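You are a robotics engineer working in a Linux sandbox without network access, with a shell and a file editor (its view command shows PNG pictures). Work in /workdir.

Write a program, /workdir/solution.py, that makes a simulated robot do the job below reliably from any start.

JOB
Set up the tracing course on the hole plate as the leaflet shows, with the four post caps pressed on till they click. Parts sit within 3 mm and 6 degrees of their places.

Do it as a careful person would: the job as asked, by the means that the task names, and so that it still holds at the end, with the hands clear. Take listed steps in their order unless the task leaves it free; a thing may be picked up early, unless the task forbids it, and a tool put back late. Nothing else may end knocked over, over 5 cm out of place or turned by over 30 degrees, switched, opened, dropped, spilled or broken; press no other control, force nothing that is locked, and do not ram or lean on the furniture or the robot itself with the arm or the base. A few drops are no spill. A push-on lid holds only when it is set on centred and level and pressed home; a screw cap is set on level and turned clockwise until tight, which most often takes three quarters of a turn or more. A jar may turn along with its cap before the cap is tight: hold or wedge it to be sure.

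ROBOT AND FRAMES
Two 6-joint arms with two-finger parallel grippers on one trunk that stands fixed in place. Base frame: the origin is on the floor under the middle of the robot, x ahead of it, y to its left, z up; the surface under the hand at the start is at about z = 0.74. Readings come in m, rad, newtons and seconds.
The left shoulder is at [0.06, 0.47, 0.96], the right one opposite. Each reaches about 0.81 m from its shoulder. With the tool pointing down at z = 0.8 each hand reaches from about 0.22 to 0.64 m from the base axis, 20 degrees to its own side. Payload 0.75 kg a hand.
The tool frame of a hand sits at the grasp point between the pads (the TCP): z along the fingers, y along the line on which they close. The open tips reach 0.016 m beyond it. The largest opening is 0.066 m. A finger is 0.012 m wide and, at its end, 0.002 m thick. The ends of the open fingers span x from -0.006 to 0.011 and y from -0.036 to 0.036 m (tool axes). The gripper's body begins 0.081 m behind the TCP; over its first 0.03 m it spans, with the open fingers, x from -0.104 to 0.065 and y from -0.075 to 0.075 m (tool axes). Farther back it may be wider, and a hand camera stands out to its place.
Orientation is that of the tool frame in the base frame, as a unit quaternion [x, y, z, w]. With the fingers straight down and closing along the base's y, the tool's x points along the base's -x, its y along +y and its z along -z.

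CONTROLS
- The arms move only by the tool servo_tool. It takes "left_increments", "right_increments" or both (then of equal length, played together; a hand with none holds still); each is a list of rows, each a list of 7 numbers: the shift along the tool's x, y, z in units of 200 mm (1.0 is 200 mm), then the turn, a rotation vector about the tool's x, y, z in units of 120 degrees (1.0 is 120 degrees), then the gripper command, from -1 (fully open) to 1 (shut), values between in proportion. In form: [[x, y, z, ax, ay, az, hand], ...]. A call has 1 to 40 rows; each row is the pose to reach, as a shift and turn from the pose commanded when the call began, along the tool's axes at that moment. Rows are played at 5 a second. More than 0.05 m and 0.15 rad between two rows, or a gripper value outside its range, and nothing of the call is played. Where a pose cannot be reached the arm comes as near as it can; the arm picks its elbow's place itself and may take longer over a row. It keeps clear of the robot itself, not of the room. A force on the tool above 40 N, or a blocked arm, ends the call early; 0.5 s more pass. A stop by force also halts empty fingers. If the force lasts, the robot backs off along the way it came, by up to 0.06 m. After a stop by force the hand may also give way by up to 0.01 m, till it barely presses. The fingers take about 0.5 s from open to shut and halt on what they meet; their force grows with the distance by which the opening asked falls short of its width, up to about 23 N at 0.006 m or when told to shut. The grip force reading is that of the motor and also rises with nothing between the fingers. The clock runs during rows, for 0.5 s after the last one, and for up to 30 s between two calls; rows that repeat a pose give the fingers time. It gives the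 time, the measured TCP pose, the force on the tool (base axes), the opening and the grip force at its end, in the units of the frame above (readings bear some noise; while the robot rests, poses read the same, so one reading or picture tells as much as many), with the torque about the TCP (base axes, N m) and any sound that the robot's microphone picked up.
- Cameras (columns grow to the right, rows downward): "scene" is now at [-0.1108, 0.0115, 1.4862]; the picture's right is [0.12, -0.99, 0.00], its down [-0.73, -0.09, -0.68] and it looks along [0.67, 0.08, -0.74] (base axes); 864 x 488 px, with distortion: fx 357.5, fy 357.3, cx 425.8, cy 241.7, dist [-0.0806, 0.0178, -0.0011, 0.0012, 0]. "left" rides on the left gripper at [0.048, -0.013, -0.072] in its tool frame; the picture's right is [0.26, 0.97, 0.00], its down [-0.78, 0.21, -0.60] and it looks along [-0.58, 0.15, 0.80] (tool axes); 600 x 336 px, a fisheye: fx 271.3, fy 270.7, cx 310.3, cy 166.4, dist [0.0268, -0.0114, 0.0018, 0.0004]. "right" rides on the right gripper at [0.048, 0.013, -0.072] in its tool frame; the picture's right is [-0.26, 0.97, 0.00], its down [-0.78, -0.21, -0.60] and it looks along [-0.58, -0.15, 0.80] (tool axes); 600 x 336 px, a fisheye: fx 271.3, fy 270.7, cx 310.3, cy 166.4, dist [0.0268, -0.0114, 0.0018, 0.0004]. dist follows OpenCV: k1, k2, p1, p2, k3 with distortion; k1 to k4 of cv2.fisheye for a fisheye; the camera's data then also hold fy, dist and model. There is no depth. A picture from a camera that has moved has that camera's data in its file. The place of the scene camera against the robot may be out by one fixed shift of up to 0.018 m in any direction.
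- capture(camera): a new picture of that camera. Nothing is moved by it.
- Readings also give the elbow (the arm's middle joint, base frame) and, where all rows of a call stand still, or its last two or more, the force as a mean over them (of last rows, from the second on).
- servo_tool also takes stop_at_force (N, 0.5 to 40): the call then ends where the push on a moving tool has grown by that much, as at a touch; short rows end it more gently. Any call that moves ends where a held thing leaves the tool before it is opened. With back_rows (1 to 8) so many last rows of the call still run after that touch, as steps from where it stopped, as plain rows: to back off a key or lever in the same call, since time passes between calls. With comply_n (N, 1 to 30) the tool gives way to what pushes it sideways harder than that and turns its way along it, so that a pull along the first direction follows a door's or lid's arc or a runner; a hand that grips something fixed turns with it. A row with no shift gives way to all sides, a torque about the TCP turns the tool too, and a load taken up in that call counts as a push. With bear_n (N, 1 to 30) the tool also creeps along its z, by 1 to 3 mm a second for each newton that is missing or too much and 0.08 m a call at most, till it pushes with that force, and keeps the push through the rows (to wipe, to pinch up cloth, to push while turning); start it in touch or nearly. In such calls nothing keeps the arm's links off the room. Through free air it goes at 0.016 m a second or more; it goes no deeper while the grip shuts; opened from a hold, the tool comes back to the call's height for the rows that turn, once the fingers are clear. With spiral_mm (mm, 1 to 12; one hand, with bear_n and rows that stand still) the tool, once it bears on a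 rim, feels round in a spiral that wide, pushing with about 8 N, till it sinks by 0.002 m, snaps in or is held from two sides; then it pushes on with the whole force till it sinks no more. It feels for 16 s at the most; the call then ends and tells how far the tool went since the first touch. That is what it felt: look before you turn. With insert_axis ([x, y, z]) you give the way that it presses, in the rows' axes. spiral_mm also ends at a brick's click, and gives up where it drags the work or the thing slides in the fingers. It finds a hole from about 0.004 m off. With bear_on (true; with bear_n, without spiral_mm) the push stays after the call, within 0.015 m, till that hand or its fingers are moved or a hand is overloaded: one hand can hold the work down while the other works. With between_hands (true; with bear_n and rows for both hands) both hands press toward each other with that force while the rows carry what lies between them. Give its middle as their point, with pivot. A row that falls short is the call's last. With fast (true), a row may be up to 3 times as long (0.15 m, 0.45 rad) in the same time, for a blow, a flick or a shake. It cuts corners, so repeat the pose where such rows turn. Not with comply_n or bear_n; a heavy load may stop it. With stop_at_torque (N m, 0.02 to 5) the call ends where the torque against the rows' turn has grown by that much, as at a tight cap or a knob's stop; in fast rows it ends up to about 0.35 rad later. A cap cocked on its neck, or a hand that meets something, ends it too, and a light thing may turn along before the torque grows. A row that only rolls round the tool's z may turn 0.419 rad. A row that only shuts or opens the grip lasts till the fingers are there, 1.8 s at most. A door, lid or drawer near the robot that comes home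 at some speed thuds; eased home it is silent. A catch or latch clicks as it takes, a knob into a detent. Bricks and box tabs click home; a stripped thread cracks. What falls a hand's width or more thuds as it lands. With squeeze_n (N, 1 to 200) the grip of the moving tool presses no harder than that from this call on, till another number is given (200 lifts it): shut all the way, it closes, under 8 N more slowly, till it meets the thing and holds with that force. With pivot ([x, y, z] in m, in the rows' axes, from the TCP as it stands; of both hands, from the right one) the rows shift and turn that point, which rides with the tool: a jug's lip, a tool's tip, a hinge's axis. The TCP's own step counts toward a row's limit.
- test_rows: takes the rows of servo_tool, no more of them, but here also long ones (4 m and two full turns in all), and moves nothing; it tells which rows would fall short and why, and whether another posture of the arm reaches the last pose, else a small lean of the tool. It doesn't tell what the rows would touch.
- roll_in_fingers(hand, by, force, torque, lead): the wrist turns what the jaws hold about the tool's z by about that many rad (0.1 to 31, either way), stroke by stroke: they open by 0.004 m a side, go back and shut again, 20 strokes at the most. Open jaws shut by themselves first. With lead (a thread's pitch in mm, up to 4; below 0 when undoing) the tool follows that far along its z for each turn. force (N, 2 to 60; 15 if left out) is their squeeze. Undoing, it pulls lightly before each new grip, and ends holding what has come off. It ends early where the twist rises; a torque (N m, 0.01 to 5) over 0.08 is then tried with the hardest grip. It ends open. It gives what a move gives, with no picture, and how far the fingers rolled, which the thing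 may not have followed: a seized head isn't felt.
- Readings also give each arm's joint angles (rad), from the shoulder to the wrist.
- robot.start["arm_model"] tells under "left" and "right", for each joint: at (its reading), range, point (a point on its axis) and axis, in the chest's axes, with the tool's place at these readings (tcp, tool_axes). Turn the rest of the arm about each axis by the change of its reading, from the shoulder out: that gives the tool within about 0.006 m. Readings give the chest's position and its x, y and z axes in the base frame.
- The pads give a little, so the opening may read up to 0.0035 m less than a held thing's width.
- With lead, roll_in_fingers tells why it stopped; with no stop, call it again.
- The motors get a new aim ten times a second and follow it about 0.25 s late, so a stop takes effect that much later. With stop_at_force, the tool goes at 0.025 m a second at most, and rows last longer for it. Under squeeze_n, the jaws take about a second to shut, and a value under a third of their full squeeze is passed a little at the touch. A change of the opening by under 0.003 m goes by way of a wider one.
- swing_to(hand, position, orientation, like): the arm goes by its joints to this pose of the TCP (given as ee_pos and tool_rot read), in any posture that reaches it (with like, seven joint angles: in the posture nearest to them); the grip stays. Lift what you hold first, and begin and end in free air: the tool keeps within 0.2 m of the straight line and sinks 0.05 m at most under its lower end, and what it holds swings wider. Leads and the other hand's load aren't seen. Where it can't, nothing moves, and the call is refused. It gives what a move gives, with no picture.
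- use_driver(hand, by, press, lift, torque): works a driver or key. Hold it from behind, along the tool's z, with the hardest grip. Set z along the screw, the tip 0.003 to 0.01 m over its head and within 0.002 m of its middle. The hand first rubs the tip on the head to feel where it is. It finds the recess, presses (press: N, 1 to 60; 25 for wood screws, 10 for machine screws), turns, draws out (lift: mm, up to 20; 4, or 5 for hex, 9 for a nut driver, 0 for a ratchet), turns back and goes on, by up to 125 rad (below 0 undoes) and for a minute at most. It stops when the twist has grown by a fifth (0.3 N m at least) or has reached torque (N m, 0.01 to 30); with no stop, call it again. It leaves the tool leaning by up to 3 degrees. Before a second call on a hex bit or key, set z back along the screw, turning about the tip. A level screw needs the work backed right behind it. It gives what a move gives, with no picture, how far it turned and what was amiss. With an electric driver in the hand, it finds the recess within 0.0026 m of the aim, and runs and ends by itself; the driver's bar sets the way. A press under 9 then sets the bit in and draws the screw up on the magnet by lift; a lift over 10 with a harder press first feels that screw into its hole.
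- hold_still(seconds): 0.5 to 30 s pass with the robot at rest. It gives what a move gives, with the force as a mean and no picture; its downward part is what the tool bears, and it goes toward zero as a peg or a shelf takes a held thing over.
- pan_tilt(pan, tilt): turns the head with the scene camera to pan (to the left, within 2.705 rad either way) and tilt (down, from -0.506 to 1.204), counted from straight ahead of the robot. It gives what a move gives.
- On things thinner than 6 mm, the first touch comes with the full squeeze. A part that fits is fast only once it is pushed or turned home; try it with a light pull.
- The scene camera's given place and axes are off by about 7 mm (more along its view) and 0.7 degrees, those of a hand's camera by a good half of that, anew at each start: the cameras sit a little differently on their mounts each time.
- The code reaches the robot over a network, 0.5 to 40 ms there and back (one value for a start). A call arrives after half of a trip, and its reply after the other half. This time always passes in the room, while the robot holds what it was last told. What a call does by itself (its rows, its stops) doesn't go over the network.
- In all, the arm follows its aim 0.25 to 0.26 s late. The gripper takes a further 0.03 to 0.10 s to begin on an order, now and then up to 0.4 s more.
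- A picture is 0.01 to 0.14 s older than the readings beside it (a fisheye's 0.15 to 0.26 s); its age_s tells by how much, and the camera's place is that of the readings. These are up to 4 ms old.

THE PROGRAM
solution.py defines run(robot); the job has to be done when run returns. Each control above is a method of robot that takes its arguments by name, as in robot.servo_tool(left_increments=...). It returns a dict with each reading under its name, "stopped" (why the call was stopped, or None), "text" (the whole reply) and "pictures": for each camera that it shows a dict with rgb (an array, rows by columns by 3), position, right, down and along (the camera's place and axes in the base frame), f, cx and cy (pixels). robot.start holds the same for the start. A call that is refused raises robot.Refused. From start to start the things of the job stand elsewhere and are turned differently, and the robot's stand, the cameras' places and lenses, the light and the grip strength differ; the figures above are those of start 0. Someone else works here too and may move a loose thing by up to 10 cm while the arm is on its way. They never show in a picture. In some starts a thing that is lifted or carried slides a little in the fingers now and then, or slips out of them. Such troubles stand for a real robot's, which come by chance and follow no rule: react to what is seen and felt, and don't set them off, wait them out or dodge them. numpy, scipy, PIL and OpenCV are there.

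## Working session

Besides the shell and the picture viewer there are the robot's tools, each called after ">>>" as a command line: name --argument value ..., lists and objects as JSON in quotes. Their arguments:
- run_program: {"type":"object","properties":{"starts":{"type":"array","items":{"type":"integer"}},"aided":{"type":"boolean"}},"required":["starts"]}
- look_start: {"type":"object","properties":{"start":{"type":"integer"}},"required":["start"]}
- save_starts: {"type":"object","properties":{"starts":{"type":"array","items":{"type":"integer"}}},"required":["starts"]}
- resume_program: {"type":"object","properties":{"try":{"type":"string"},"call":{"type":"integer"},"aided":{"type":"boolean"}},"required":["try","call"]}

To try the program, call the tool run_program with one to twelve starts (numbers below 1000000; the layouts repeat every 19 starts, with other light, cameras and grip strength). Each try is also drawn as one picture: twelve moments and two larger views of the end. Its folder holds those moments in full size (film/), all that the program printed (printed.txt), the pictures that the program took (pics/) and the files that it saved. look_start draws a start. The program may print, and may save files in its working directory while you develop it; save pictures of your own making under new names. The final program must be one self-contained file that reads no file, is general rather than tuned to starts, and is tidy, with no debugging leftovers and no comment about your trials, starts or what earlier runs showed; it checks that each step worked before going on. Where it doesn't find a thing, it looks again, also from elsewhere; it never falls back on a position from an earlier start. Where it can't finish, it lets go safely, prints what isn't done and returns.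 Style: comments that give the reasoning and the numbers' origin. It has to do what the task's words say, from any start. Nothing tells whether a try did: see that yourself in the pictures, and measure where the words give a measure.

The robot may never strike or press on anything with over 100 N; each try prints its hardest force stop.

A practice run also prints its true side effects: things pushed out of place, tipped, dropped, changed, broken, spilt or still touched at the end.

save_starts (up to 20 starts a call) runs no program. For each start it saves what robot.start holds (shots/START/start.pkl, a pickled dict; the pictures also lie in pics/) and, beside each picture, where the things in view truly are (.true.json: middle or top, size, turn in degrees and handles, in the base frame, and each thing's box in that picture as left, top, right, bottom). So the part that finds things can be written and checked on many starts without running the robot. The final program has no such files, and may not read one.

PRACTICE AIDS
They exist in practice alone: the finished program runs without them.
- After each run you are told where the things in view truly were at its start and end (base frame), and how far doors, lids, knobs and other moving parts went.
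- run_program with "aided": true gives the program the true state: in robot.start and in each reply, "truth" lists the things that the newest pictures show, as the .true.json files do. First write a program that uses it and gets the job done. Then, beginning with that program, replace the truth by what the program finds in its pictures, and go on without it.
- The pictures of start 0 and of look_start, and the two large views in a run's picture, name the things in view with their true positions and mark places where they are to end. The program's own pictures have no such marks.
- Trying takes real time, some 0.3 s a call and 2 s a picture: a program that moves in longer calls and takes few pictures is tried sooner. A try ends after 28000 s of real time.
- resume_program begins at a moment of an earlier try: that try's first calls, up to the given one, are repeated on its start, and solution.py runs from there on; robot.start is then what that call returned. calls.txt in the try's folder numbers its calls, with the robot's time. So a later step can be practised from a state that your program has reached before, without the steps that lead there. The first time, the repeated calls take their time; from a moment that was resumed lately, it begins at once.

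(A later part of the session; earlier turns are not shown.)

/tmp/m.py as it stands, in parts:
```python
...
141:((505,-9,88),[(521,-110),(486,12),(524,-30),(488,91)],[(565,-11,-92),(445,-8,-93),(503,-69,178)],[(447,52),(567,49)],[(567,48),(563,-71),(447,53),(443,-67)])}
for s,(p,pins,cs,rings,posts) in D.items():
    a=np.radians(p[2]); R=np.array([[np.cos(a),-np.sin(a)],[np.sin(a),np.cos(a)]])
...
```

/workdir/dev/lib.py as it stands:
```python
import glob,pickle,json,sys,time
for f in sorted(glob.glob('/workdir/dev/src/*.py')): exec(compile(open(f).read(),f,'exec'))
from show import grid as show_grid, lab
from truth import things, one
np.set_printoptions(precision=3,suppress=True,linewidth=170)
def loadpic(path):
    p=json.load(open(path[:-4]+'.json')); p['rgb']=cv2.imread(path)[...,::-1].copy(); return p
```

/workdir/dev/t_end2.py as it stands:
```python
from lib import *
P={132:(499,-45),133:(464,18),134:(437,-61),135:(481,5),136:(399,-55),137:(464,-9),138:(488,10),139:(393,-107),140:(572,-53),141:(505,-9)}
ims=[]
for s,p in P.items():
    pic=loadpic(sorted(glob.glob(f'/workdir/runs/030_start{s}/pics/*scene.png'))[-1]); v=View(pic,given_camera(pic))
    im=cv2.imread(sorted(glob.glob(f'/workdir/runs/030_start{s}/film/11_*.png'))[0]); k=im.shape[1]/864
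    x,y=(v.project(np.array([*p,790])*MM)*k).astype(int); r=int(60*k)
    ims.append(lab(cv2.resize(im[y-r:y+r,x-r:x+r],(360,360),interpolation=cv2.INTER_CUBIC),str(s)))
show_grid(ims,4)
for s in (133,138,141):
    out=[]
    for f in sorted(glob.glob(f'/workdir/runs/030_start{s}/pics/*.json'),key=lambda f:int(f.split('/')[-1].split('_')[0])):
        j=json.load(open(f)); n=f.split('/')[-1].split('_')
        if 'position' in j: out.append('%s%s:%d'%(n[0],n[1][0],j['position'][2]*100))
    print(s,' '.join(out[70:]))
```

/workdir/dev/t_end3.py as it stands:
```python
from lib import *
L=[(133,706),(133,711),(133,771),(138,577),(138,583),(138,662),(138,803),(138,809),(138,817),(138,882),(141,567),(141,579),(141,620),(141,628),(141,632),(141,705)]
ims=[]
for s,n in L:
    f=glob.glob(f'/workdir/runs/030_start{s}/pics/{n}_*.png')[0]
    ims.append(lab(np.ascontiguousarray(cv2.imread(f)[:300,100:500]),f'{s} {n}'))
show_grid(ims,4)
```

View /tmp/g.png

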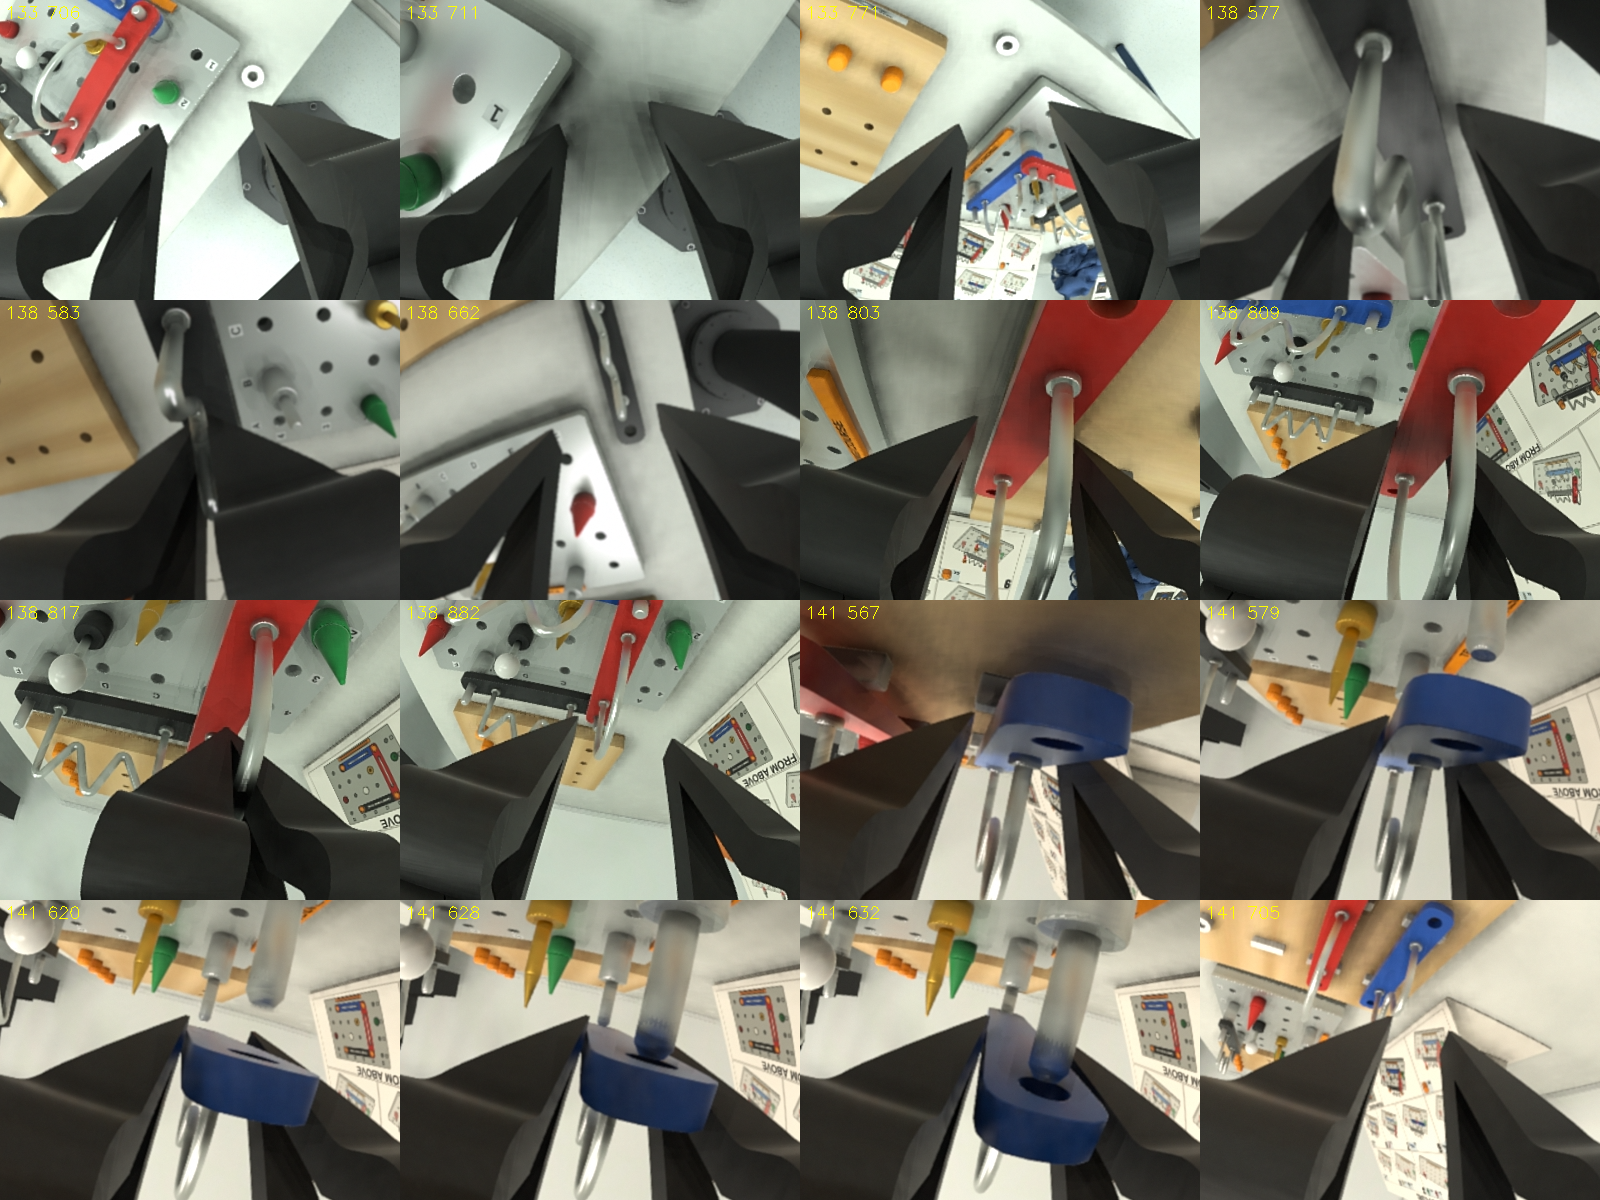

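>>> run_program --starts '[142,143,144,145,146,147,148,168,150,163]'

```text
start 142: the program ran to its end; ended at 1379 s after 1160 calls; force stops 0; side effects: none; picture: runs/031_start142/film.png
truly, at the start (base frame, m): hole plate middle [0.491, 0.02, 0.753], turned -92.0 degrees; start cone middle [0.65, 0.077, 0.769], turned -132.0 degrees; gauge ball middle [0.319, -0.074, 0.773], turned -10.0 degrees; teach point middle [0.542, -0.405, 0.775], turned 10.0 degrees; finish cone middle [0.346, -0.479, 0.769], turned -142.0 degrees; course post middle [0.565, -0.205, 0.784], turned -90.0 degrees; course post middle [0.565, -0.255, 0.784], turned -90.0 degrees; course post middle [0.565, -0.305, 0.784], turned -90.0 degrees; course post middle [0.565, -0.355, 0.784], turned -90.0 degrees; wave contour middle [0.559, 0.271, 0.801], turned -95.0 degrees; zigzag contour middle [0.45, 0.281, 0.803], turned -95.0 degrees; arch contour middle [0.505, 0.276, 0.806], turned -95.0 degrees; spacer ring middle [0.385, 0.322, 0.766], turned -95.0 degrees; spacer ring middle [0.379, 0.252, 0.766], turned -95.0 degrees; post cap middle [0.405, -0.205, 0.771], turned -90.0 degrees; post cap middle [0.405, -0.255, 0.771], turned -90.0 degrees
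truly, at the end (base frame, m): hole plate middle [0.491, 0.02, 0.753], turned -92.0 degrees; start cone middle [0.475, 0.12, 0.777], turned -55.0 degrees; gauge ball middle [0.51, -0.001, 0.781], turned -22.0 degrees; teach point middle [0.472, 0.041, 0.783], turned -9.0 degrees; finish cone middle [0.507, -0.081, 0.777], turned -104.0 degrees; course post middle [0.549, -0.042, 0.784], turned -36.0 degrees; course post middle [0.553, 0.078, 0.784], turned -103.0 degrees; course post middle [0.429, -0.038, 0.784], turned -103.0 degrees; course post middle [0.433, 0.082, 0.784], turned -43.0 degrees; wave contour middle [0.431, 0.022, 0.823], turned -92.0 degrees; zigzag contour middle [0.551, 0.018, 0.825], turned 89.0 degrees; arch contour middle [0.493, 0.08, 0.836], turned -2.0 degrees; spacer ring middle [0.429, -0.038, 0.804], turned 31.0 degrees; spacer ring middle [0.549, -0.042, 0.804], turned -175.0 degrees; post cap middle [0.549, -0.042, 0.818], turned -110.0 degrees; post cap middle [0.553, 0.078, 0.818], turned -130.0 degrees
The course is set up.

start 143: the program ran to its end; ended at 1055 s after 899 calls; force stops 0; side effects: none; picture: runs/031_start143/film.png
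truly, at the start (base frame, m): hole plate middle [0.455, 0.008, 0.753], turned -173.0 degrees; start cone middle [0.63, -0.004, 0.769], turned 83.0 degrees; gauge ball middle [0.666, -0.423, 0.773], turned -54.0 degrees; teach point middle [0.67, -0.295, 0.775], turned -158.0 degrees; finish cone middle [0.649, -0.379, 0.769], turned -41.0 degrees; course post middle [0.563, -0.193, 0.784], turned -89.0 degrees; course post middle [0.564, -0.243, 0.784], turned -89.0 degrees; course post middle [0.565, -0.293, 0.784], turned -89.0 degrees; course post middle [0.566, -0.343, 0.784], turned -89.0 degrees; wave contour middle [0.598, 0.244, 0.801], turned -111.0 degrees; zigzag contour middle [0.495, 0.284, 0.803], turned -111.0 degrees; arch contour middle [0.547, 0.264, 0.806], turned -111.0 degrees; spacer ring middle [0.445, 0.341, 0.766], turned -111.0 degrees; spacer ring middle [0.419, 0.276, 0.766], turned -111.0 degrees; post cap middle [0.403, -0.197, 0.771], turned -89.0 degrees; post cap middle [0.404, -0.247, 0.771], turned -89.0 degrees
truly, at the end (base frame, m): hole plate middle [0.455, 0.008, 0.753], turned -173.0 degrees; start cone middle [0.552, 0.04, 0.777], turned 99.0 degrees; gauge ball middle [0.438, -0.015, 0.781], turned -7.0 degrees; teach point middle [0.472, 0.031, 0.783], turned -120.0 degrees; finish cone middle [0.359, -0.025, 0.777], turned 37.0 degrees; course post middle [0.522, -0.044, 0.784], turned -111.0 degrees; course post middle [0.507, 0.075, 0.784], turned -43.0 degrees; course post middle [0.403, -0.059, 0.784], turned -24.0 degrees; course post middle [0.388, 0.06, 0.784], turned -42.0 degrees; wave contour middle [0.448, 0.068, 0.823], turned 7.0 degrees; zigzag contour middle [0.462, -0.051, 0.825], turned -173.0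 degrees; arch contour middle [0.515, 0.015, 0.836], turned 97.0 degrees; spacer ring middle [0.389, 0.06, 0.804], turned -115.0 degrees; spacer ring middle [0.403, -0.059, 0.804], turned -122.0 degrees; post cap middle [0.522, -0.044, 0.818], turned 79.0 degrees; post cap middle [0.507, 0.075, 0.818], turned -71.0 degrees
The course is set up.

start 144: the program ran to its end; ended at 1277 s after 1083 calls; force stops 0; side effects: none; picture: runs/031_start144/film.png
truly, at the start (base frame, m): hole plate middle [0.529, 0.002, 0.753], turned 72.0 degrees; start cone middle [0.647, -0.223, 0.769], turned 167.0 degrees; gauge ball middle [0.356, -0.055, 0.773], turned -40.0 degrees; teach point middle [0.535, -0.403, 0.775], turned 83.0 degrees; finish cone middle [0.675, -0.492, 0.769], turned -71.0 degrees; course post middle [0.565, -0.205, 0.784], turned -90.0 degrees; course post middle [0.565, -0.255, 0.784], turned -90.0 degrees; course post middle [0.565, -0.305, 0.784], turned -90.0 degrees; course post middle [0.565, -0.355, 0.784], turned -90.0 degrees; wave contour middle [0.59, 0.276, 0.801], turned -92.0 degrees; zigzag contour middle [0.48, 0.28, 0.803], turned -92.0 degrees; arch contour middle [0.535, 0.278, 0.806], turned -92.0 degrees; spacer ring middle [0.414, 0.317, 0.766], turned -92.0 degrees; spacer ring middle [0.411, 0.247, 0.766], turned -92.0 degrees; post cap middle [0.405, -0.205, 0.771], turned -90.0 degrees; post cap middle [0.405, -0.255, 0.771], turned -90.0 degrees
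truly, at the end (base frame, m): hole plate middle [0.529, 0.002, 0.753], turned 72.0 degrees; start cone middle [0.517, -0.099, 0.777], turned 160.0 degrees; gauge ball middle [0.516, 0.027, 0.781], turned -28.0 degrees; teach point middle [0.542, -0.023, 0.783], turned 56.0 degrees; finish cone middle [0.54, 0.103, 0.777], turned -7.0 degrees; course post middle [0.604, 0.041, 0.784], turned -69.0 degrees; course post middle [0.568, -0.073, 0.784], turned -28.0 degrees; course post middle [0.454, -0.037, 0.784], turned -96.0 degrees; course post middle [0.49, 0.078, 0.784], turned -74.0 degrees; wave contour middle [0.587, -0.016, 0.823], turned -108.0 degrees; zigzag contour middle [0.472, 0.021, 0.825], turned -108.0 degrees; arch contour middle [0.511, -0.054, 0.836], turned 162.0 degrees; spacer ring middle [0.49, 0.078, 0.804], turned -169.0 degrees; spacer ring middle [0.605, 0.041, 0.804], turned 112.0 degrees; post cap middle [0.604, 0.041, 0.818], turned -67.0 degrees; post cap middle [0.568, -0.073, 0.818], turned -127.0 degrees
The course is set up.

start 145: the program ran to its end; ended at 1056 s after 895 calls; force stops 0; side effects: none; picture: runs/031_start145/film.png
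truly, at the start (base frame, m): hole plate middle [0.438, 0.007, 0.753], turned 31.0 degrees; start cone middle [0.659, -0.273, 0.769], turned -97.0 degrees; gauge ball middle [0.343, -0.207, 0.773], turned -138.0 degrees; teach point middle [0.541, -0.161, 0.775], turned -115.0 degrees; finish cone middle [0.358, -0.463, 0.769], turned 105.0 degrees; course post middle [0.565, -0.205, 0.784], turned -90.0 degrees; course post middle [0.565, -0.255, 0.784], turned -90.0 degrees; course post middle [0.565, -0.305, 0.784], turned -90.0 degrees; course post middle [0.565, -0.355, 0.784], turned -90.0 degrees; wave contour middle [0.555, 0.279, 0.801], turned -89.0 degrees; zigzag contour middle [0.445, 0.277, 0.803], turned -89.0 degrees; arch contour middle [0.5, 0.278, 0.806], turned -89.0 degrees; spacer ring middle [0.376, 0.311, 0.766], turned -89.0 degrees; spacer ring middle [0.377, 0.241, 0.766], turned -89.0 degrees; post cap middle [0.405, -0.205, 0.771], turned -90.0 degrees; post cap middle [0.405, -0.255, 0.771], turned -90.0 degrees
truly, at the end (base frame, m): hole plate middle [0.438, 0.007, 0.753], turned 31.0 degrees; start cone middle [0.362, -0.061, 0.777], turned -70.0 degrees; gauge ball middle [0.445, 0.035, 0.781], turned -108.0 degrees; teach point middle [0.431, -0.02, 0.783], turned -145.0 degrees; finish cone middle [0.514, 0.076, 0.777], turned -95.0 degrees; course post middle [0.52, -0.014, 0.784], turned -28.0 degrees; course post middle [0.459, 0.089, 0.784], turned -42.0 degrees; course post middle [0.356, 0.028, 0.784], turned -91.0 degrees; course post middle [0.417, -0.075, 0.784], turned -49.0 degrees; wave contour middle [0.469, -0.044, 0.823], turned 31.0 degrees; zigzag contour middle [0.407, 0.059, 0.825], turned 30.0 degrees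; arch contour middle [0.387, -0.023, 0.836], turned -59.0 degrees; spacer ring middle [0.459, 0.09, 0.804], turned -53.0 degrees; spacer ring middle [0.521, -0.013, 0.804], turned 37.0 degrees; post cap middle [0.52, -0.014, 0.818], turned -89.0 degrees; post cap middle [0.459, 0.089, 0.818], turned -20.0 degrees
The course is set up.

start 146: the program ran to its end; ended at 1014 s after 859 calls; force stops 0; side effects: none; picture: runs/031_start146/film.png
truly, at the start (base frame, m): hole plate middle [0.448, -0.079, 0.753], turned -87.0 degrees; start cone middle [0.297, -0.106, 0.769], turned -105.0 degrees; gauge ball middle [0.31, 0.042, 0.773], turned 103.0 degrees; teach point middle [0.594, -0.33, 0.775], turned 88.0 degrees; finish cone middle [0.578, -0.042, 0.769], turned -19.0 degrees; course post middle [0.515, -0.255, 0.784], turned -90.0 degrees; course post middle [0.515, -0.305, 0.784], turned -90.0 degrees; course post middle [0.515, -0.355, 0.784], turned -90.0 degrees; course post middle [0.515, -0.405, 0.784], turned -90.0 degrees; wave contour middle [0.473, 0.231, 0.801], turned -88.0 degrees; zigzag contour middle [0.363, 0.226, 0.803], turned -88.0 degrees; arch contour middle [0.418, 0.229, 0.806], turned -88.0 degrees; spacer ring middle [0.294, 0.259, 0.766], turned -88.0 degrees; spacer ring middle [0.297, 0.189, 0.766], turned -88.0 degrees; post cap middle [0.355, -0.255, 0.771], turned -90.0 degrees; post cap middle [0.355, -0.305, 0.771], turned -90.0 degrees
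truly, at the end (base frame, m): hole plate middle [0.448, -0.079, 0.753], turned -87.0 degrees; start cone middle [0.422, 0.02, 0.777], turned -111.0 degrees; gauge ball middle [0.469, -0.098, 0.781], turned 77.0 degrees; teach point middle [0.427, -0.06, 0.783], turned 62.0 degrees; finish cone middle [0.474, -0.177, 0.777], turned -36.0 degrees; course post middle [0.504, -0.016, 0.784], turned -116.0 degrees; course post middle [0.511, -0.135, 0.784], turned -98.0 degrees; course post middle [0.385, -0.022, 0.784], turned -24.0 degrees; course post middle [0.391, -0.142, 0.784], turned -55.0 degrees; wave contour middle [0.389, -0.083, 0.823], turned -87.0 degrees; zigzag contour middle [0.508, -0.076, 0.825], turned 94.0 degrees; arch contour middle [0.444, -0.019, 0.836], turned 3.0 degrees; spacer ring middle [0.392, -0.142, 0.804], turned -126.0 degrees; spacer ring middle [0.511, -0.135, 0.804], turned -85.0 degrees; post cap middle [0.504, -0.016, 0.818], turned -175.0 degrees; post cap middle [0.511, -0.135, 0.818], turned -56.0 degrees
The course is set up.

start 147: the program ran to its end; ended at 1078 s after 944 calls; force stops 0; side effects: none; picture: runs/031_start147/film.png
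truly, at the start (base frame, m): hole plate middle [0.442, -0.054, 0.753], turned 72.0 degrees; start cone middle [0.625, -0.149, 0.769], turned -78.0 degrees; gauge ball middle [0.632, -0.072, 0.773], turned -87.0 degrees; teach point middle [0.654, -0.211, 0.775], turned -139.0 degrees; finish cone middle [0.339, -0.326, 0.769], turned 109.0 degrees; course post middle [0.575, -0.261, 0.784], turned -91.0 degrees; course post middle [0.574, -0.311, 0.784], turned -91.0 degrees; course post middle [0.574, -0.361, 0.784], turned -91.0 degrees; course post middle [0.573, -0.411, 0.784], turned -91.0 degrees; wave contour middle [0.588, 0.217, 0.801], turned -89.0 degrees; zigzag contour middle [0.478, 0.215, 0.803], turned -89.0 degrees; arch contour middle [0.533, 0.216, 0.806], turned -89.0 degrees; spacer ring middle [0.409, 0.249, 0.766], turned -89.0 degrees; spacer ring middle [0.41, 0.179, 0.766], turned -89.0 degrees; post cap middle [0.415, -0.259, 0.771], turned -91.0 degrees; post cap middle [0.414, -0.309, 0.771], turned -91.0 degrees
truly, at the end (base frame, m): hole plate middle [0.442, -0.054, 0.753], turned 72.0 degrees; start cone middle [0.43, -0.155, 0.777], turned -65.0 degrees; gauge ball middle [0.429, -0.028, 0.781], turned -64.0 degrees; teach point middle [0.455, -0.079, 0.783], turned -97.0 degrees; finish cone middle [0.454, 0.048, 0.777], turned 102.0 degrees; course post middle [0.518, -0.015, 0.784], turned -34.0 degrees; course post middle [0.404, 0.022, 0.784], turned -71.0 degrees; course post middle [0.481, -0.129, 0.784], turned -105.0 degrees; course post middle [0.367, -0.092, 0.784], turned -49.0 degrees; wave contour middle [0.499, -0.072, 0.823], turned -108.0 degrees; zigzag contour middle [0.386, -0.035, 0.825], turned -108.0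 degrees; arch contour middle [0.424, -0.11, 0.836], turned 162.0 degrees; spacer ring middle [0.404, 0.022, 0.804], turned -141.0 degrees; spacer ring middle [0.517, -0.014, 0.804], turned -106.0 degrees; post cap middle [0.518, -0.015, 0.818], turned -59.0 degrees; post cap middle [0.404, 0.022, 0.818], turned -46.0 degrees
The course is set up.

start 148: the program ran to its end; ended at 2324 s after 1765 calls; force stops 1, the hardest at 40 N; side effects: none; picture: runs/031_start148/film.png
truly, at the start (base frame, m): hole plate middle [0.491, 0.0, 0.753], turned 1.0 degrees; start cone middle [0.651, -0.038, 0.769], turned -132.0 degrees; gauge ball middle [0.322, -0.171, 0.773], turned -42.0 degrees; teach point middle [0.437, -0.121, 0.775], turned 20.0 degrees; finish cone middle [0.543, -0.42, 0.769], turned 85.0 degrees; course post middle [0.558, -0.197, 0.784], turned -90.0 degrees; course post middle [0.558, -0.247, 0.784], turned -90.0 degrees; course post middle [0.557, -0.297, 0.784], turned -90.0 degrees; course post middle [0.557, -0.347, 0.784], turned -90.0 degrees; wave contour middle [0.619, 0.241, 0.801], turned -92.0 degrees; zigzag contour middle [0.51, 0.245, 0.803], turned -92.0 degrees; arch contour middle [0.565, 0.243, 0.806], turned -92.0 degrees; spacer ring middle [0.443, 0.283, 0.766], turned -92.0 degrees; spacer ring middle [0.452, 0.222, 0.766], turned 112.0 degrees; post cap middle [0.398, -0.197, 0.771], turned -90.0 degrees; post cap middle [0.398, -0.247, 0.771], turned -90.0 degrees
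truly, at the end (base frame, m): hole plate middle [0.491, 0.0, 0.753], turned 1.0 degrees; start cone middle [0.391, -0.022, 0.777], turned 160.0 degrees; gauge ball middle [0.51, 0.02, 0.781], turned -21.0 degrees; teach point middle [0.471, -0.021, 0.783], turned 33.0 degrees; finish cone middle [0.591, 0.022, 0.777], turned 6.0 degrees; course post middle [0.552, -0.059, 0.784], turned -120.0 degrees; course post middle [0.549, 0.061, 0.784], turned -78.0 degrees; course post middle [0.432, -0.061, 0.784], turned -96.0 degrees; course post middle [0.429, 0.059, 0.784], turned -55.0 degrees; wave contour middle [0.492, -0.06, 0.823], turned -179.0 degrees; zigzag contour middle [0.489, 0.06, 0.825], turned 1.0 degrees; arch contour middle [0.431, -0.001, 0.836], turned -89.0 degrees; spacer ring middle [0.549, 0.061, 0.804], turned -73.0 degrees; spacer ring middle [0.552, -0.059, 0.804], turned 79.0 degrees; post cap middle [0.552, -0.059, 0.818], turned -130.0 degrees; post cap middle [0.549, 0.061, 0.818], turned 3.0 degrees
Looking again: the left arm was stopped: stopped in row 1 (left hand): the held thing left the tool; the commanded pose is now the measured one
Looking again: there is no way to bring the wave contour at B1-E1
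Looking again: there is no way to bring the wave contour at B1-E1
Looking again: the wave contour is not where it was
Looking again: no wave contour is to be seen
Looking again: no wave contour is to be seen
Looking again: the wave contour is not where it was
Looking again: the ring is not where it was
The course is set up.

start 168: the program ran to its end; ended at 1367 s after 1127 calls; force stops 0; side effects: none; picture: runs/031_start168/film.png
truly, at the start (base frame, m): hole plate middle [0.506, -0.07, 0.753], turned -152.0 degrees; start cone middle [0.644, -0.377, 0.769], turned -15.0 degrees; gauge ball middle [0.311, -0.298, 0.75], turned 91.0 degrees; teach point middle [0.306, -0.226, 0.775], turned 98.0 degrees; finish cone middle [0.497, -0.519, 0.769], turned -94.0 degrees; course post middle [0.565, -0.255, 0.784], turned -90.0 degrees; course post middle [0.565, -0.305, 0.784], turned -90.0 degrees; course post middle [0.565, -0.355, 0.784], turned -90.0 degrees; course post middle [0.565, -0.405, 0.784], turned -90.0 degrees; wave contour middle [0.561, 0.205, 0.801], turned -103.0 degrees; zigzag contour middle [0.454, 0.229, 0.803], turned -103.0 degrees; arch contour middle [0.507, 0.217, 0.806], turned -103.0 degrees; spacer ring middle [0.395, 0.278, 0.766], turned -103.0 degrees; spacer ring middle [0.38, 0.21, 0.766], turned -103.0 degrees; post cap middle [0.405, -0.255, 0.771], turned -90.0 degrees; post cap middle [0.405, -0.305, 0.771], turned -90.0 degrees
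truly, at the end (base frame, m): hole plate middle [0.506, -0.07, 0.753], turned -152.0 degrees; start cone middle [0.585, -0.005, 0.777], turned 92.0 degrees; gauge ball middle [0.498, -0.097, 0.781], turned -107.0 degrees; teach point middle [0.514, -0.043, 0.783], turned 78.0 degrees; finish cone middle [0.428, -0.135, 0.777], turned -45.0 degrees; course post middle [0.531, 0.011, 0.784], turned -50.0 degrees; course post middle [0.587, -0.094, 0.784], turned -30.0 degrees; course post middle [0.425, -0.045, 0.784], turned -27.0 degrees; course post middle [0.482, -0.151, 0.784], turned -72.0 degrees; wave contour middle [0.478, -0.016, 0.823], turned -151.0 degrees; zigzag contour middle [0.534, -0.123, 0.825], turned -151.0 degrees; arch contour middle [0.559, -0.041, 0.836], turned 118.0 degrees; spacer ring middle [0.482, -0.152, 0.804], turned -154.0 degrees; spacer ring middle [0.425, -0.045, 0.804], turned -85.0 degrees; post cap middle [0.531, 0.011, 0.818], turned 87.0 degrees; post cap middle [0.587, -0.094, 0.818], turned 88.0 degrees
The course is set up.

start 150: the program ran to its end; ended at 1271 s after 1034 calls; force stops 0; side effects: none; picture: runs/031_start150/film.png
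truly, at the start (base frame, m): hole plate middle [0.49, -0.056, 0.753], turned -97.0 degrees; start cone middle [0.295, -0.019, 0.769], turned 82.0 degrees; gauge ball middle [0.535, -0.471, 0.773], turned -32.0 degrees; teach point middle [0.291, -0.311, 0.775], turned -44.0 degrees; finish cone middle [0.624, -0.355, 0.769], turned -109.0 degrees; course post middle [0.522, -0.251, 0.784], turned -90.0 degrees; course post middle [0.521, -0.301, 0.784], turned -90.0 degrees; course post middle [0.521, -0.351, 0.784], turned -90.0 degrees; course post middle [0.52, -0.401, 0.784], turned -90.0 degrees; wave contour middle [0.555, 0.208, 0.801], turned -92.0 degrees; zigzag contour middle [0.445, 0.212, 0.803], turned -92.0 degrees; arch contour middle [0.5, 0.21, 0.806], turned -92.0 degrees; spacer ring middle [0.379, 0.249, 0.766], turned -92.0 degrees; spacer ring middle [0.376, 0.179, 0.766], turned -92.0 degrees; post cap middle [0.362, -0.25, 0.771], turned -90.0 degrees; post cap middle [0.361, -0.3, 0.771], turned -90.0 degrees
truly, at the end (base frame, m): hole plate middle [0.49, -0.056, 0.753], turned -97.0 degrees; start cone middle [0.483, 0.046, 0.777], turned 94.0 degrees; gauge ball middle [0.507, -0.078, 0.781], turned 10.0 degrees; teach point middle [0.473, -0.034, 0.783], turned -91.0 degrees; finish cone middle [0.497, -0.158, 0.777], turned -86.0 degrees; course post middle [0.557, -0.004, 0.784], turned -42.0 degrees; course post middle [0.438, 0.011, 0.784], turned -98.0 degrees; course post middle [0.542, -0.123, 0.784], turned -107.0 degrees; course post middle [0.423, -0.108, 0.784], turned -62.0 degrees; wave contour middle [0.43, -0.048, 0.823], turned -97.0 degrees; zigzag contour middle [0.549, -0.064, 0.825], turned 82.0 degrees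; arch contour middle [0.498, 0.003, 0.836], turned -7.0 degrees; spacer ring middle [0.423, -0.107, 0.804], turned -150.0 degrees; spacer ring middle [0.541, -0.123, 0.804], turned -96.0 degrees; post cap middle [0.557, -0.004, 0.818], turned 82.0 degrees; post cap middle [0.542, -0.123, 0.818], turned -77.0 degrees
Looking again: the arch contour does not go in
The course is set up.

start 163: the program ran to its end; ended at 1303 s after 1117 calls; force stops 0; side effects: none; picture: runs/031_start163/film.png
truly, at the start (base frame, m): hole plate middle [0.529, 0.002, 0.753], turned 72.0 degrees; start cone middle [0.647, -0.222, 0.769], turned 167.0 degrees; gauge ball middle [0.356, -0.055, 0.773], turned -40.0 degrees; teach point middle [0.535, -0.403, 0.775], turned 83.0 degrees; finish cone middle [0.675, -0.492, 0.769], turned -71.0 degrees; course post middle [0.565, -0.205, 0.784], turned -90.0 degrees; course post middle [0.565, -0.255, 0.784], turned -90.0 degrees; course post middle [0.565, -0.305, 0.784], turned -90.0 degrees; course post middle [0.565, -0.355, 0.784], turned -90.0 degrees; wave contour middle [0.59, 0.276, 0.801], turned -92.0 degrees; zigzag contour middle [0.48, 0.28, 0.803], turned -92.0 degrees; arch contour middle [0.535, 0.278, 0.806], turned -92.0 degrees; spacer ring middle [0.413, 0.317, 0.766], turned -92.0 degrees; spacer ring middle [0.411, 0.247, 0.766], turned -92.0 degrees; post cap middle [0.405, -0.205, 0.771], turned -90.0 degrees; post cap middle [0.405, -0.255, 0.771], turned -90.0 degrees
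truly, at the end (base frame, m): hole plate middle [0.529, 0.002, 0.753], turned 72.0 degrees; start cone middle [0.517, -0.099, 0.777], turned 163.0 degrees; gauge ball middle [0.516, 0.027, 0.781], turned -27.0 degrees; teach point middle [0.542, -0.023, 0.783], turned 55.0 degrees; finish cone middle [0.54, 0.104, 0.777], turned -7.0 degrees; course post middle [0.604, 0.041, 0.784], turned -67.0 degrees; course post middle [0.568, -0.073, 0.784], turned -27.0 degrees; course post middle [0.453, -0.036, 0.784], turned -96.0 degrees; course post middle [0.49, 0.078, 0.784], turned -142.0 degrees; wave contour middle [0.586, -0.016, 0.823], turned -108.0 degrees; zigzag contour middle [0.471, 0.021, 0.825], turned -108.0 degrees; arch contour middle [0.511, -0.054, 0.836], turned 162.0 degrees; spacer ring middle [0.491, 0.077, 0.804], turned -164.0 degrees; spacer ring middle [0.604, 0.041, 0.804], turned 162.0 degrees; post cap middle [0.604, 0.041, 0.818], turned -66.0 degrees; post cap middle [0.568, -0.073, 0.818], turned -126.0 degrees
The course is set up.
```

```bash
cd /workdir/dev; python3 - <<'EOF'
s=open('/tmp/m.py').read(); i=s.index('D={'); j=s.index('for s,(p')
D='''D={142:((491,20,-92),[(475,120),(510,-1),(472,41),(507,-81)],[(431,22,-92),(551,18,89),(493,80,-2)],[(429,-38),(549,-42)],[(549,-42),(553,78),(429,-38),(433,82)]),
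143:((455,8,-173),[(552,40),(438,-15),(472,31),(359,-25)],[(448,68,7),(462,-51,-173),(515,15,97)],[(389,60),(403,-59)],[(522,-44),(507,75),(403,-59),(388,60)]),
144:((529,2,72),[(517,-99),(516,27),(542,-23),(540,103)],[(587,-16,-108),(472,21,-108),(511,-54,162)],[(490,78),(605,41)],[(604,41),(568,-73),(454,-37),(490,78)]),
145:((438,7,31),[(362,-61),(445,35),(431,-20),(514,76)],[(469,-44,31),(407,59,30),(387,-23,-59)],[(459,90),(521,-13)],[(520,-14),(459,89),(356,28),(417,-75)]),
146:((448,-79,-87),[(422,20),(469,-98),(427,-60),(474,-177)],[(389,-83,-87),(508,-76,94),(444,-19,3)],[(392,-142),(511,-135)],[(504,-16),(511,-135),(385,-22),(391,-142)]),
147:((442,-54,72),[(430,-155),(429,-28),(455,-79),(454,48)],[(499,-72,-108),(386,-35,-108),(424,-110,162)],[(404,22),(517,-14)],[(518,-15),(404,22),(481,-129),(367,-92)]),
148:((491,0,1),[(391,-22),(510,20),(471,-21),(591,22)],[(492,-60,-179),(489,60,1),(431,-1,-89)],[(549,61),(552,-59)],[(552,-59),(549,61),(432,-61),(429,59)]),
168:((506,-70,-152),[(585,-5),(498,-97),(514,-43),(428,-135)],[(478,-16,-151),(534,-123,-151),(559,-41,118)],[(482,-152),(425,-45)],[(531,11),(587,-94),(425,-45),(482,-151)]),
150:((490,-56,-97),[(483,46),(507,-78),(473,-34),(497,-158)],[(430,-48,-97),(549,-64,82),(498,3,-7)],[(423,-107),(541,-123)],[(557,-4),(438,11),(542,-123),(423,-108)]),
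163:((529,2,72),[(517,-99),(516,27),(542,-23),(540,104)],[(586,-16,-108),(471,21,-108),(511,-54,162)],[(491,77),(604,41)],[(604,41),(568,-73),(453,-36),(490,78)])}
'''
exec(s[:i]+D+s[j:])
EOF
sed -e 's/030_/031_/g' -e 's/^P=.*/P={142:(491,20),143:(455,8),144:(529,2),145:(438,7),146:(448,-79),147:(442,-54),148:(491,0),168:(506,-70),150:(490,-56),163:(529,2)}/' -e 's/(133,138,141)/(148,150)/' t_end2.py > t_end4.py; python3 t_end4.py
```

```text
142 worst 0.8 mm, 1 deg
143 worst 1.3 mm, 0 deg
144 worst 1.2 mm, 0 deg
145 worst 1.0 mm, 1 deg
146 worst 1.3 mm, 1 deg
147 worst 1.6 mm, 0 deg
148 worst 1.0 mm, 0 deg
168 worst 1.2 mm, 1 deg
150 worst 1.2 mm, 1 deg
163 worst 1.2 mm, 0 deg
148 402l:95 407l:86 416l:86 432l:92 437r:93 443r:84 449r:96 454r:87 472r:93 475r:93 480r:84 486r:95 491r:87 506r:93 511l:93 519l:84 526l:93 532l:90 537l:89 540l:89 543l:89 546l:89 549l:89 553l:88 556l:89 559l:89 563l:89 566l:88 569l:88 572l:88 575l:88 579l:88 582l:88 585l:88 588l:87 596l:85 604l:94 608l:95 616l:86 643l:97 646l:97 649l:97 652l:95 655l:94 658l:97 661l:97 664l:97 670r:99 673r:98 676r:98 679r:98 682r:97 685r:98 688r:98 691r:98 697l:97 700l:97 703l:97 706l:97 709l:94 712l:95 715l:97 718l:97 721l:95 724l:95 727l:93 732r:100 735r:98 739r:98 742r:98 745r:98 748r:98 751r:98 754r:98 757r:96 760r:95 763r:94 769l:102 772l:102 775l:102 778l:100 781l:96 784l:99 787l:101 790l:102 793l:96 796l:94 799l:93 804r:104 807r:103 810r:103 813r:103 817r:103 820r:103 823r:103 826r:104 829r:96 832r:95 835r:94 841l:93 844l:94 849l:82 858l:100 861l:100 864l:100 867l:100 870l:97 873l:99 876l:100 879l:100 882l:94 885l:96 888l:95 891l:93 896r:102 899r:101 902r:101 905r:101 908r:100 912r:101 915r:101 918r:101 921r:96 924r:95 927r:93 932l:97 935l:97 939l:97 942l:96 945l:94 948l:97 951l:97 954l:97 957l:94 960l:96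 963l:95 966l:93 971r:99 974r:98 977r:98 980r:98 983r:97 986r:98 989r:98 992r:98 995r:96 998r:95 1002r:93 1007l:97 1010l:97 1013l:97 1016l:97 1019l:94 1022l:96 1025l:97 1028l:97 1031l:94 1035l:96 1038l:95 1041l:93 1046r:100 1049r:98 1052r:98 1055r:98 1058r:98 1061r:98 1064r:98 1067r:98 1070r:96 1073r:95 1076r:94 1082l:91 1090l:102 1093l:102 1096l:102 1099l:100 1102l:96 1105l:99 1108l:101 1111l:102 1114l:93 1117l:93 1120l:96 1123l:94 1126l:93 1131r:104 1134r:103 1137r:103 1140r:103 1143r:104 1147r:103 1150r:103 1153r:104 1156r:96 1159r:95 1162r:94 1167l:94 1172l:83 1178l:83 1187l:81 1193l:79 1201l:92 1204l:96 1209l:83 1217l:85 1224l:83 1232l:100 1236l:96 1249l:83 1257l:78 1265l:78 1273l:88 1279r:94 1284r:81 1290r:94 1295r:90 1299r:89 1302r:89 1306r:89 1309r:89 1312r:88 1315r:88 1323r:86 1331r:94 1336l:94 1342l:83 1348l:94 1353l:90 1358l:89 1361l:88 1364l:88 1367l:88 1376l:86 1384l:96 1387l:96 1392l:84 1401l:83 1419l:96 1424r:98 1430r:84 1438l:100 1441l:100 1444l:100 1447l:100 1450l:97 1453l:99 1456l:100 1459l:100 1464r:102 1467r:101 1470r:101 1473r:101 1477r:100 1480r:101 1483r:101 1486r:101 1489r:98 1494r:84 1500r:98 1505r:92 1527r:98 1532l:95 1538l:83 1544l:95 1550l:90 1570l:99 1575r:95 1581r:83 1587r:95 1592r:89 1607r:99 1610r:96 1615r:84 1623r:83 1638r:97 1644l:95 1649l:80 1655l:95 1660l:89 1675l:94 1681r:97 1688r:84 1694r:97 1699r:92 1712r:97 1715r:97 1721r:84 1729r:83 1744r:97 1749l:96 1755l:81 1761l:96 1766l:91 1780l:96 1783l:100 1786l:100 1789l:100 1792l:100 1795l:97 1798l:99 1801l:100 1804l:100 1809r:102 1812r:101 1815r:101 1818r:101 1821r:100 1824r:101 1827r:101 1830r:101
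150 381r:87 389r:87 408r:93 411r:92 416r:84 423r:95 428r:86 443r:92 449l:93 456l:84 464l:82 473l:81 481l:97 486r:92 498r:80 504r:92 509r:89 513r:88 516r:88 520r:88 523r:88 526r:87 536r:85 544r:93 550l:93 556l:82 560l:82 566l:93 571l:88 576l:87 580l:87 583l:87 586l:87 589l:86 597l:85 605l:93 608l:94 622l:83 628l:97 633l:89 637l:88 640l:88 643l:87 647l:87 650l:88 669l:98 672l:98 675l:98 679l:98 682l:96 685l:98 688l:98 691l:98 696r:97 699r:97 702r:97 705r:97 708r:96 711r:98 714r:98 718r:98 723l:93 728l:82 734l:97 739l:88 746l:87 750l:87 753l:87 756l:86 759l:86 762l:86 769l:85 777l:95 783r:91 795r:79 801r:92 806r:86 823r:91 828l:96 834l:84 842l:83 856l:96 862r:97 869r:83 875r:102 880r:92 896r:97 899r:98 906r:87 913r:98 918r:92 932r:98 935r:96 942r:83 949r:96 954r:91 967r:96 970r:96 976r:84 982r:96 987r:91 1003r:96 1006r:97 1011r:85 1017r:97 1022r:92 1037r:97 1040r:101 1043r:100 1046r:100 1049r:100 1052r:99 1055r:101 1059r:100 1062r:100 1067l:102 1070l:101 1073l:101 1076l:101 1079l:97 1082l:101 1085l:101 1088l:101
```

View /tmp/g.png

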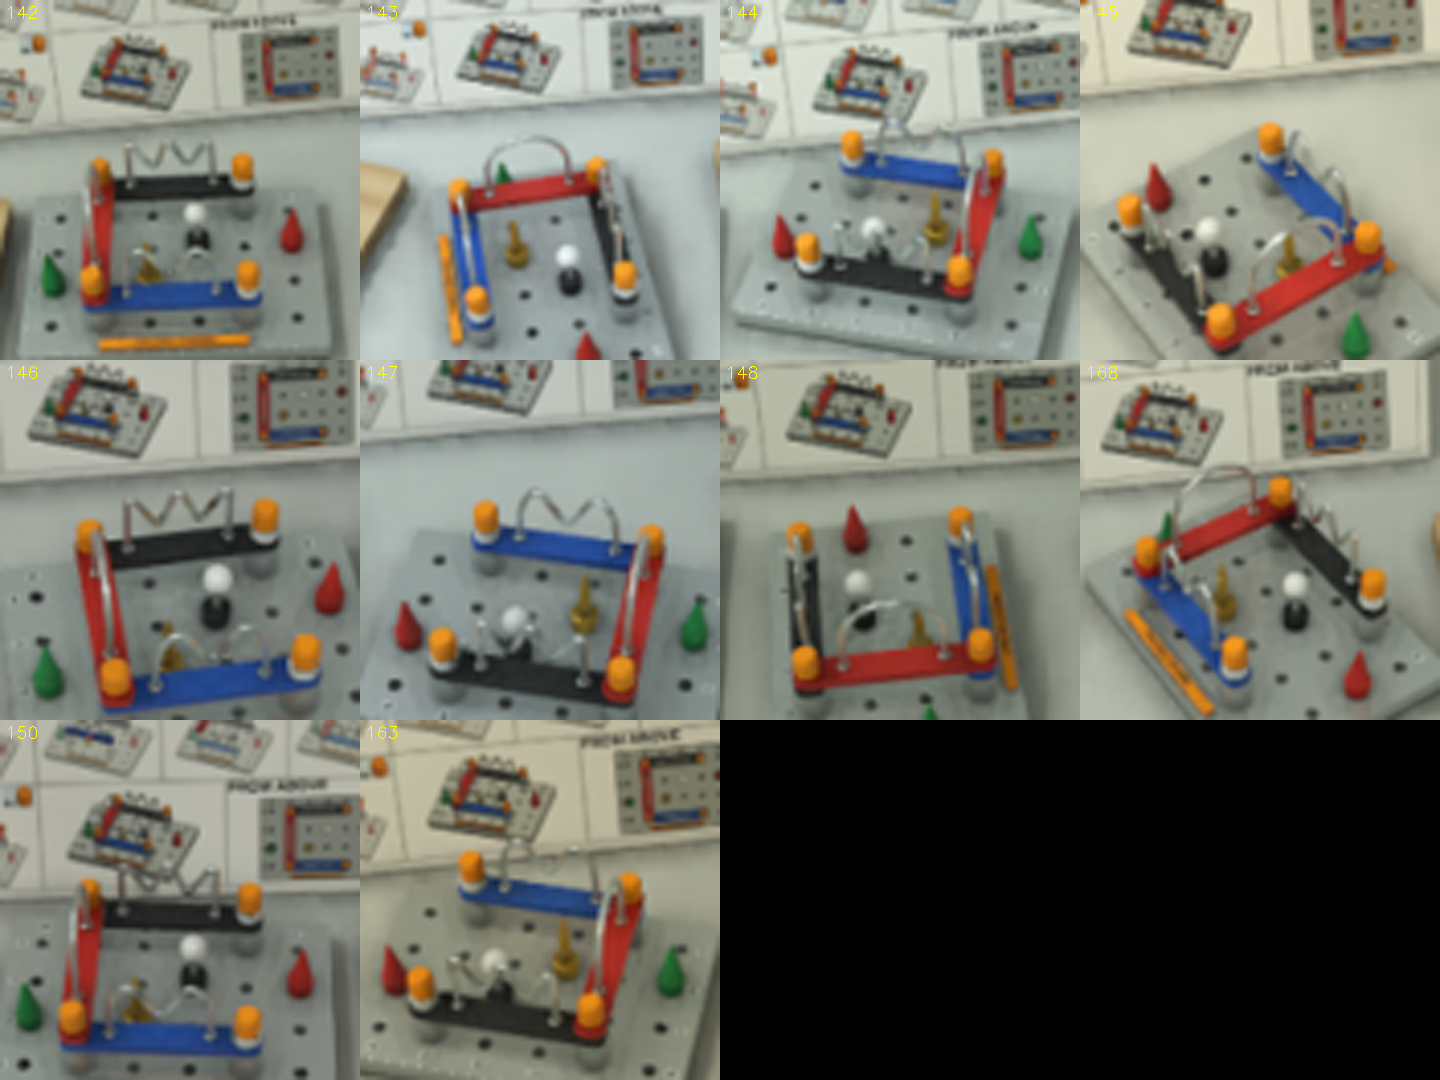

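```bash
cd /workdir/dev; sed -e 's/030_/031_/' -e 's/^L=.*/L=[(148,n) for n in (608,616,649,652,841,844,849,882,1082,1167,1172,1193,1424,1430)]+[(150,647),(150,650)]/' t_end3.py > t_end5.py; python3 t_end5.py; awk '$1>=585 && $1<=625' ../runs/031_start148/calls.txt | tr '\n' ';'; ls ../runs/031_start148/film; grep -v "servo_tool$\|capture$\|hold_still$\|swing_to$" ../runs/031_start148/calls.txt
```

```text
585 701.7 s servo_tool;586 702.4 s servo_tool;587 703.6 s servo_tool;588 704.3 s servo_tool;589 705.2 s servo_tool;590 706.1 s servo_tool;591 706.9 s servo_tool;592 708.2 s servo_tool;593 713.2 s servo_tool;594 714.0 s swing_to;595 716.3 s servo_tool;596 717.3 s hold_still;597 717.3 s capture;598 719.1 s servo_tool;599 720.1 s hold_still;600 720.1 s capture;601 722.0 s servo_tool;602 723.0 s hold_still;603 723.0 s capture;604 724.4 s servo_tool;605 725.4 s hold_still;606 725.4 s capture;607 727.3 s servo_tool;608 728.3 s hold_still;609 728.3 s capture;610 729.6 s servo_tool;611 730.6 s hold_still;612 730.6 s capture;613 732.6 s servo_tool;614 733.6 s hold_still;615 733.6 s capture;616 735.2 s servo_tool;617 736.2 s hold_still;618 736.2 s capture;619 740.5 s servo_tool;620 741.3 s swing_to;621 743.5 s servo_tool;622 744.5 s hold_still;623 744.5 s capture;624 745.6 s servo_tool;625 746.6 s hold_still;00_0s.png
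01_54s.png
02_107s.png
03_208s.png
04_318s.png
05_484s.png
06_798s.png
07_999s.png
08_1229s.png
09_1520s.png
10_1895s.png
11_2324s.png
3 4.3 s pan_tilt
```

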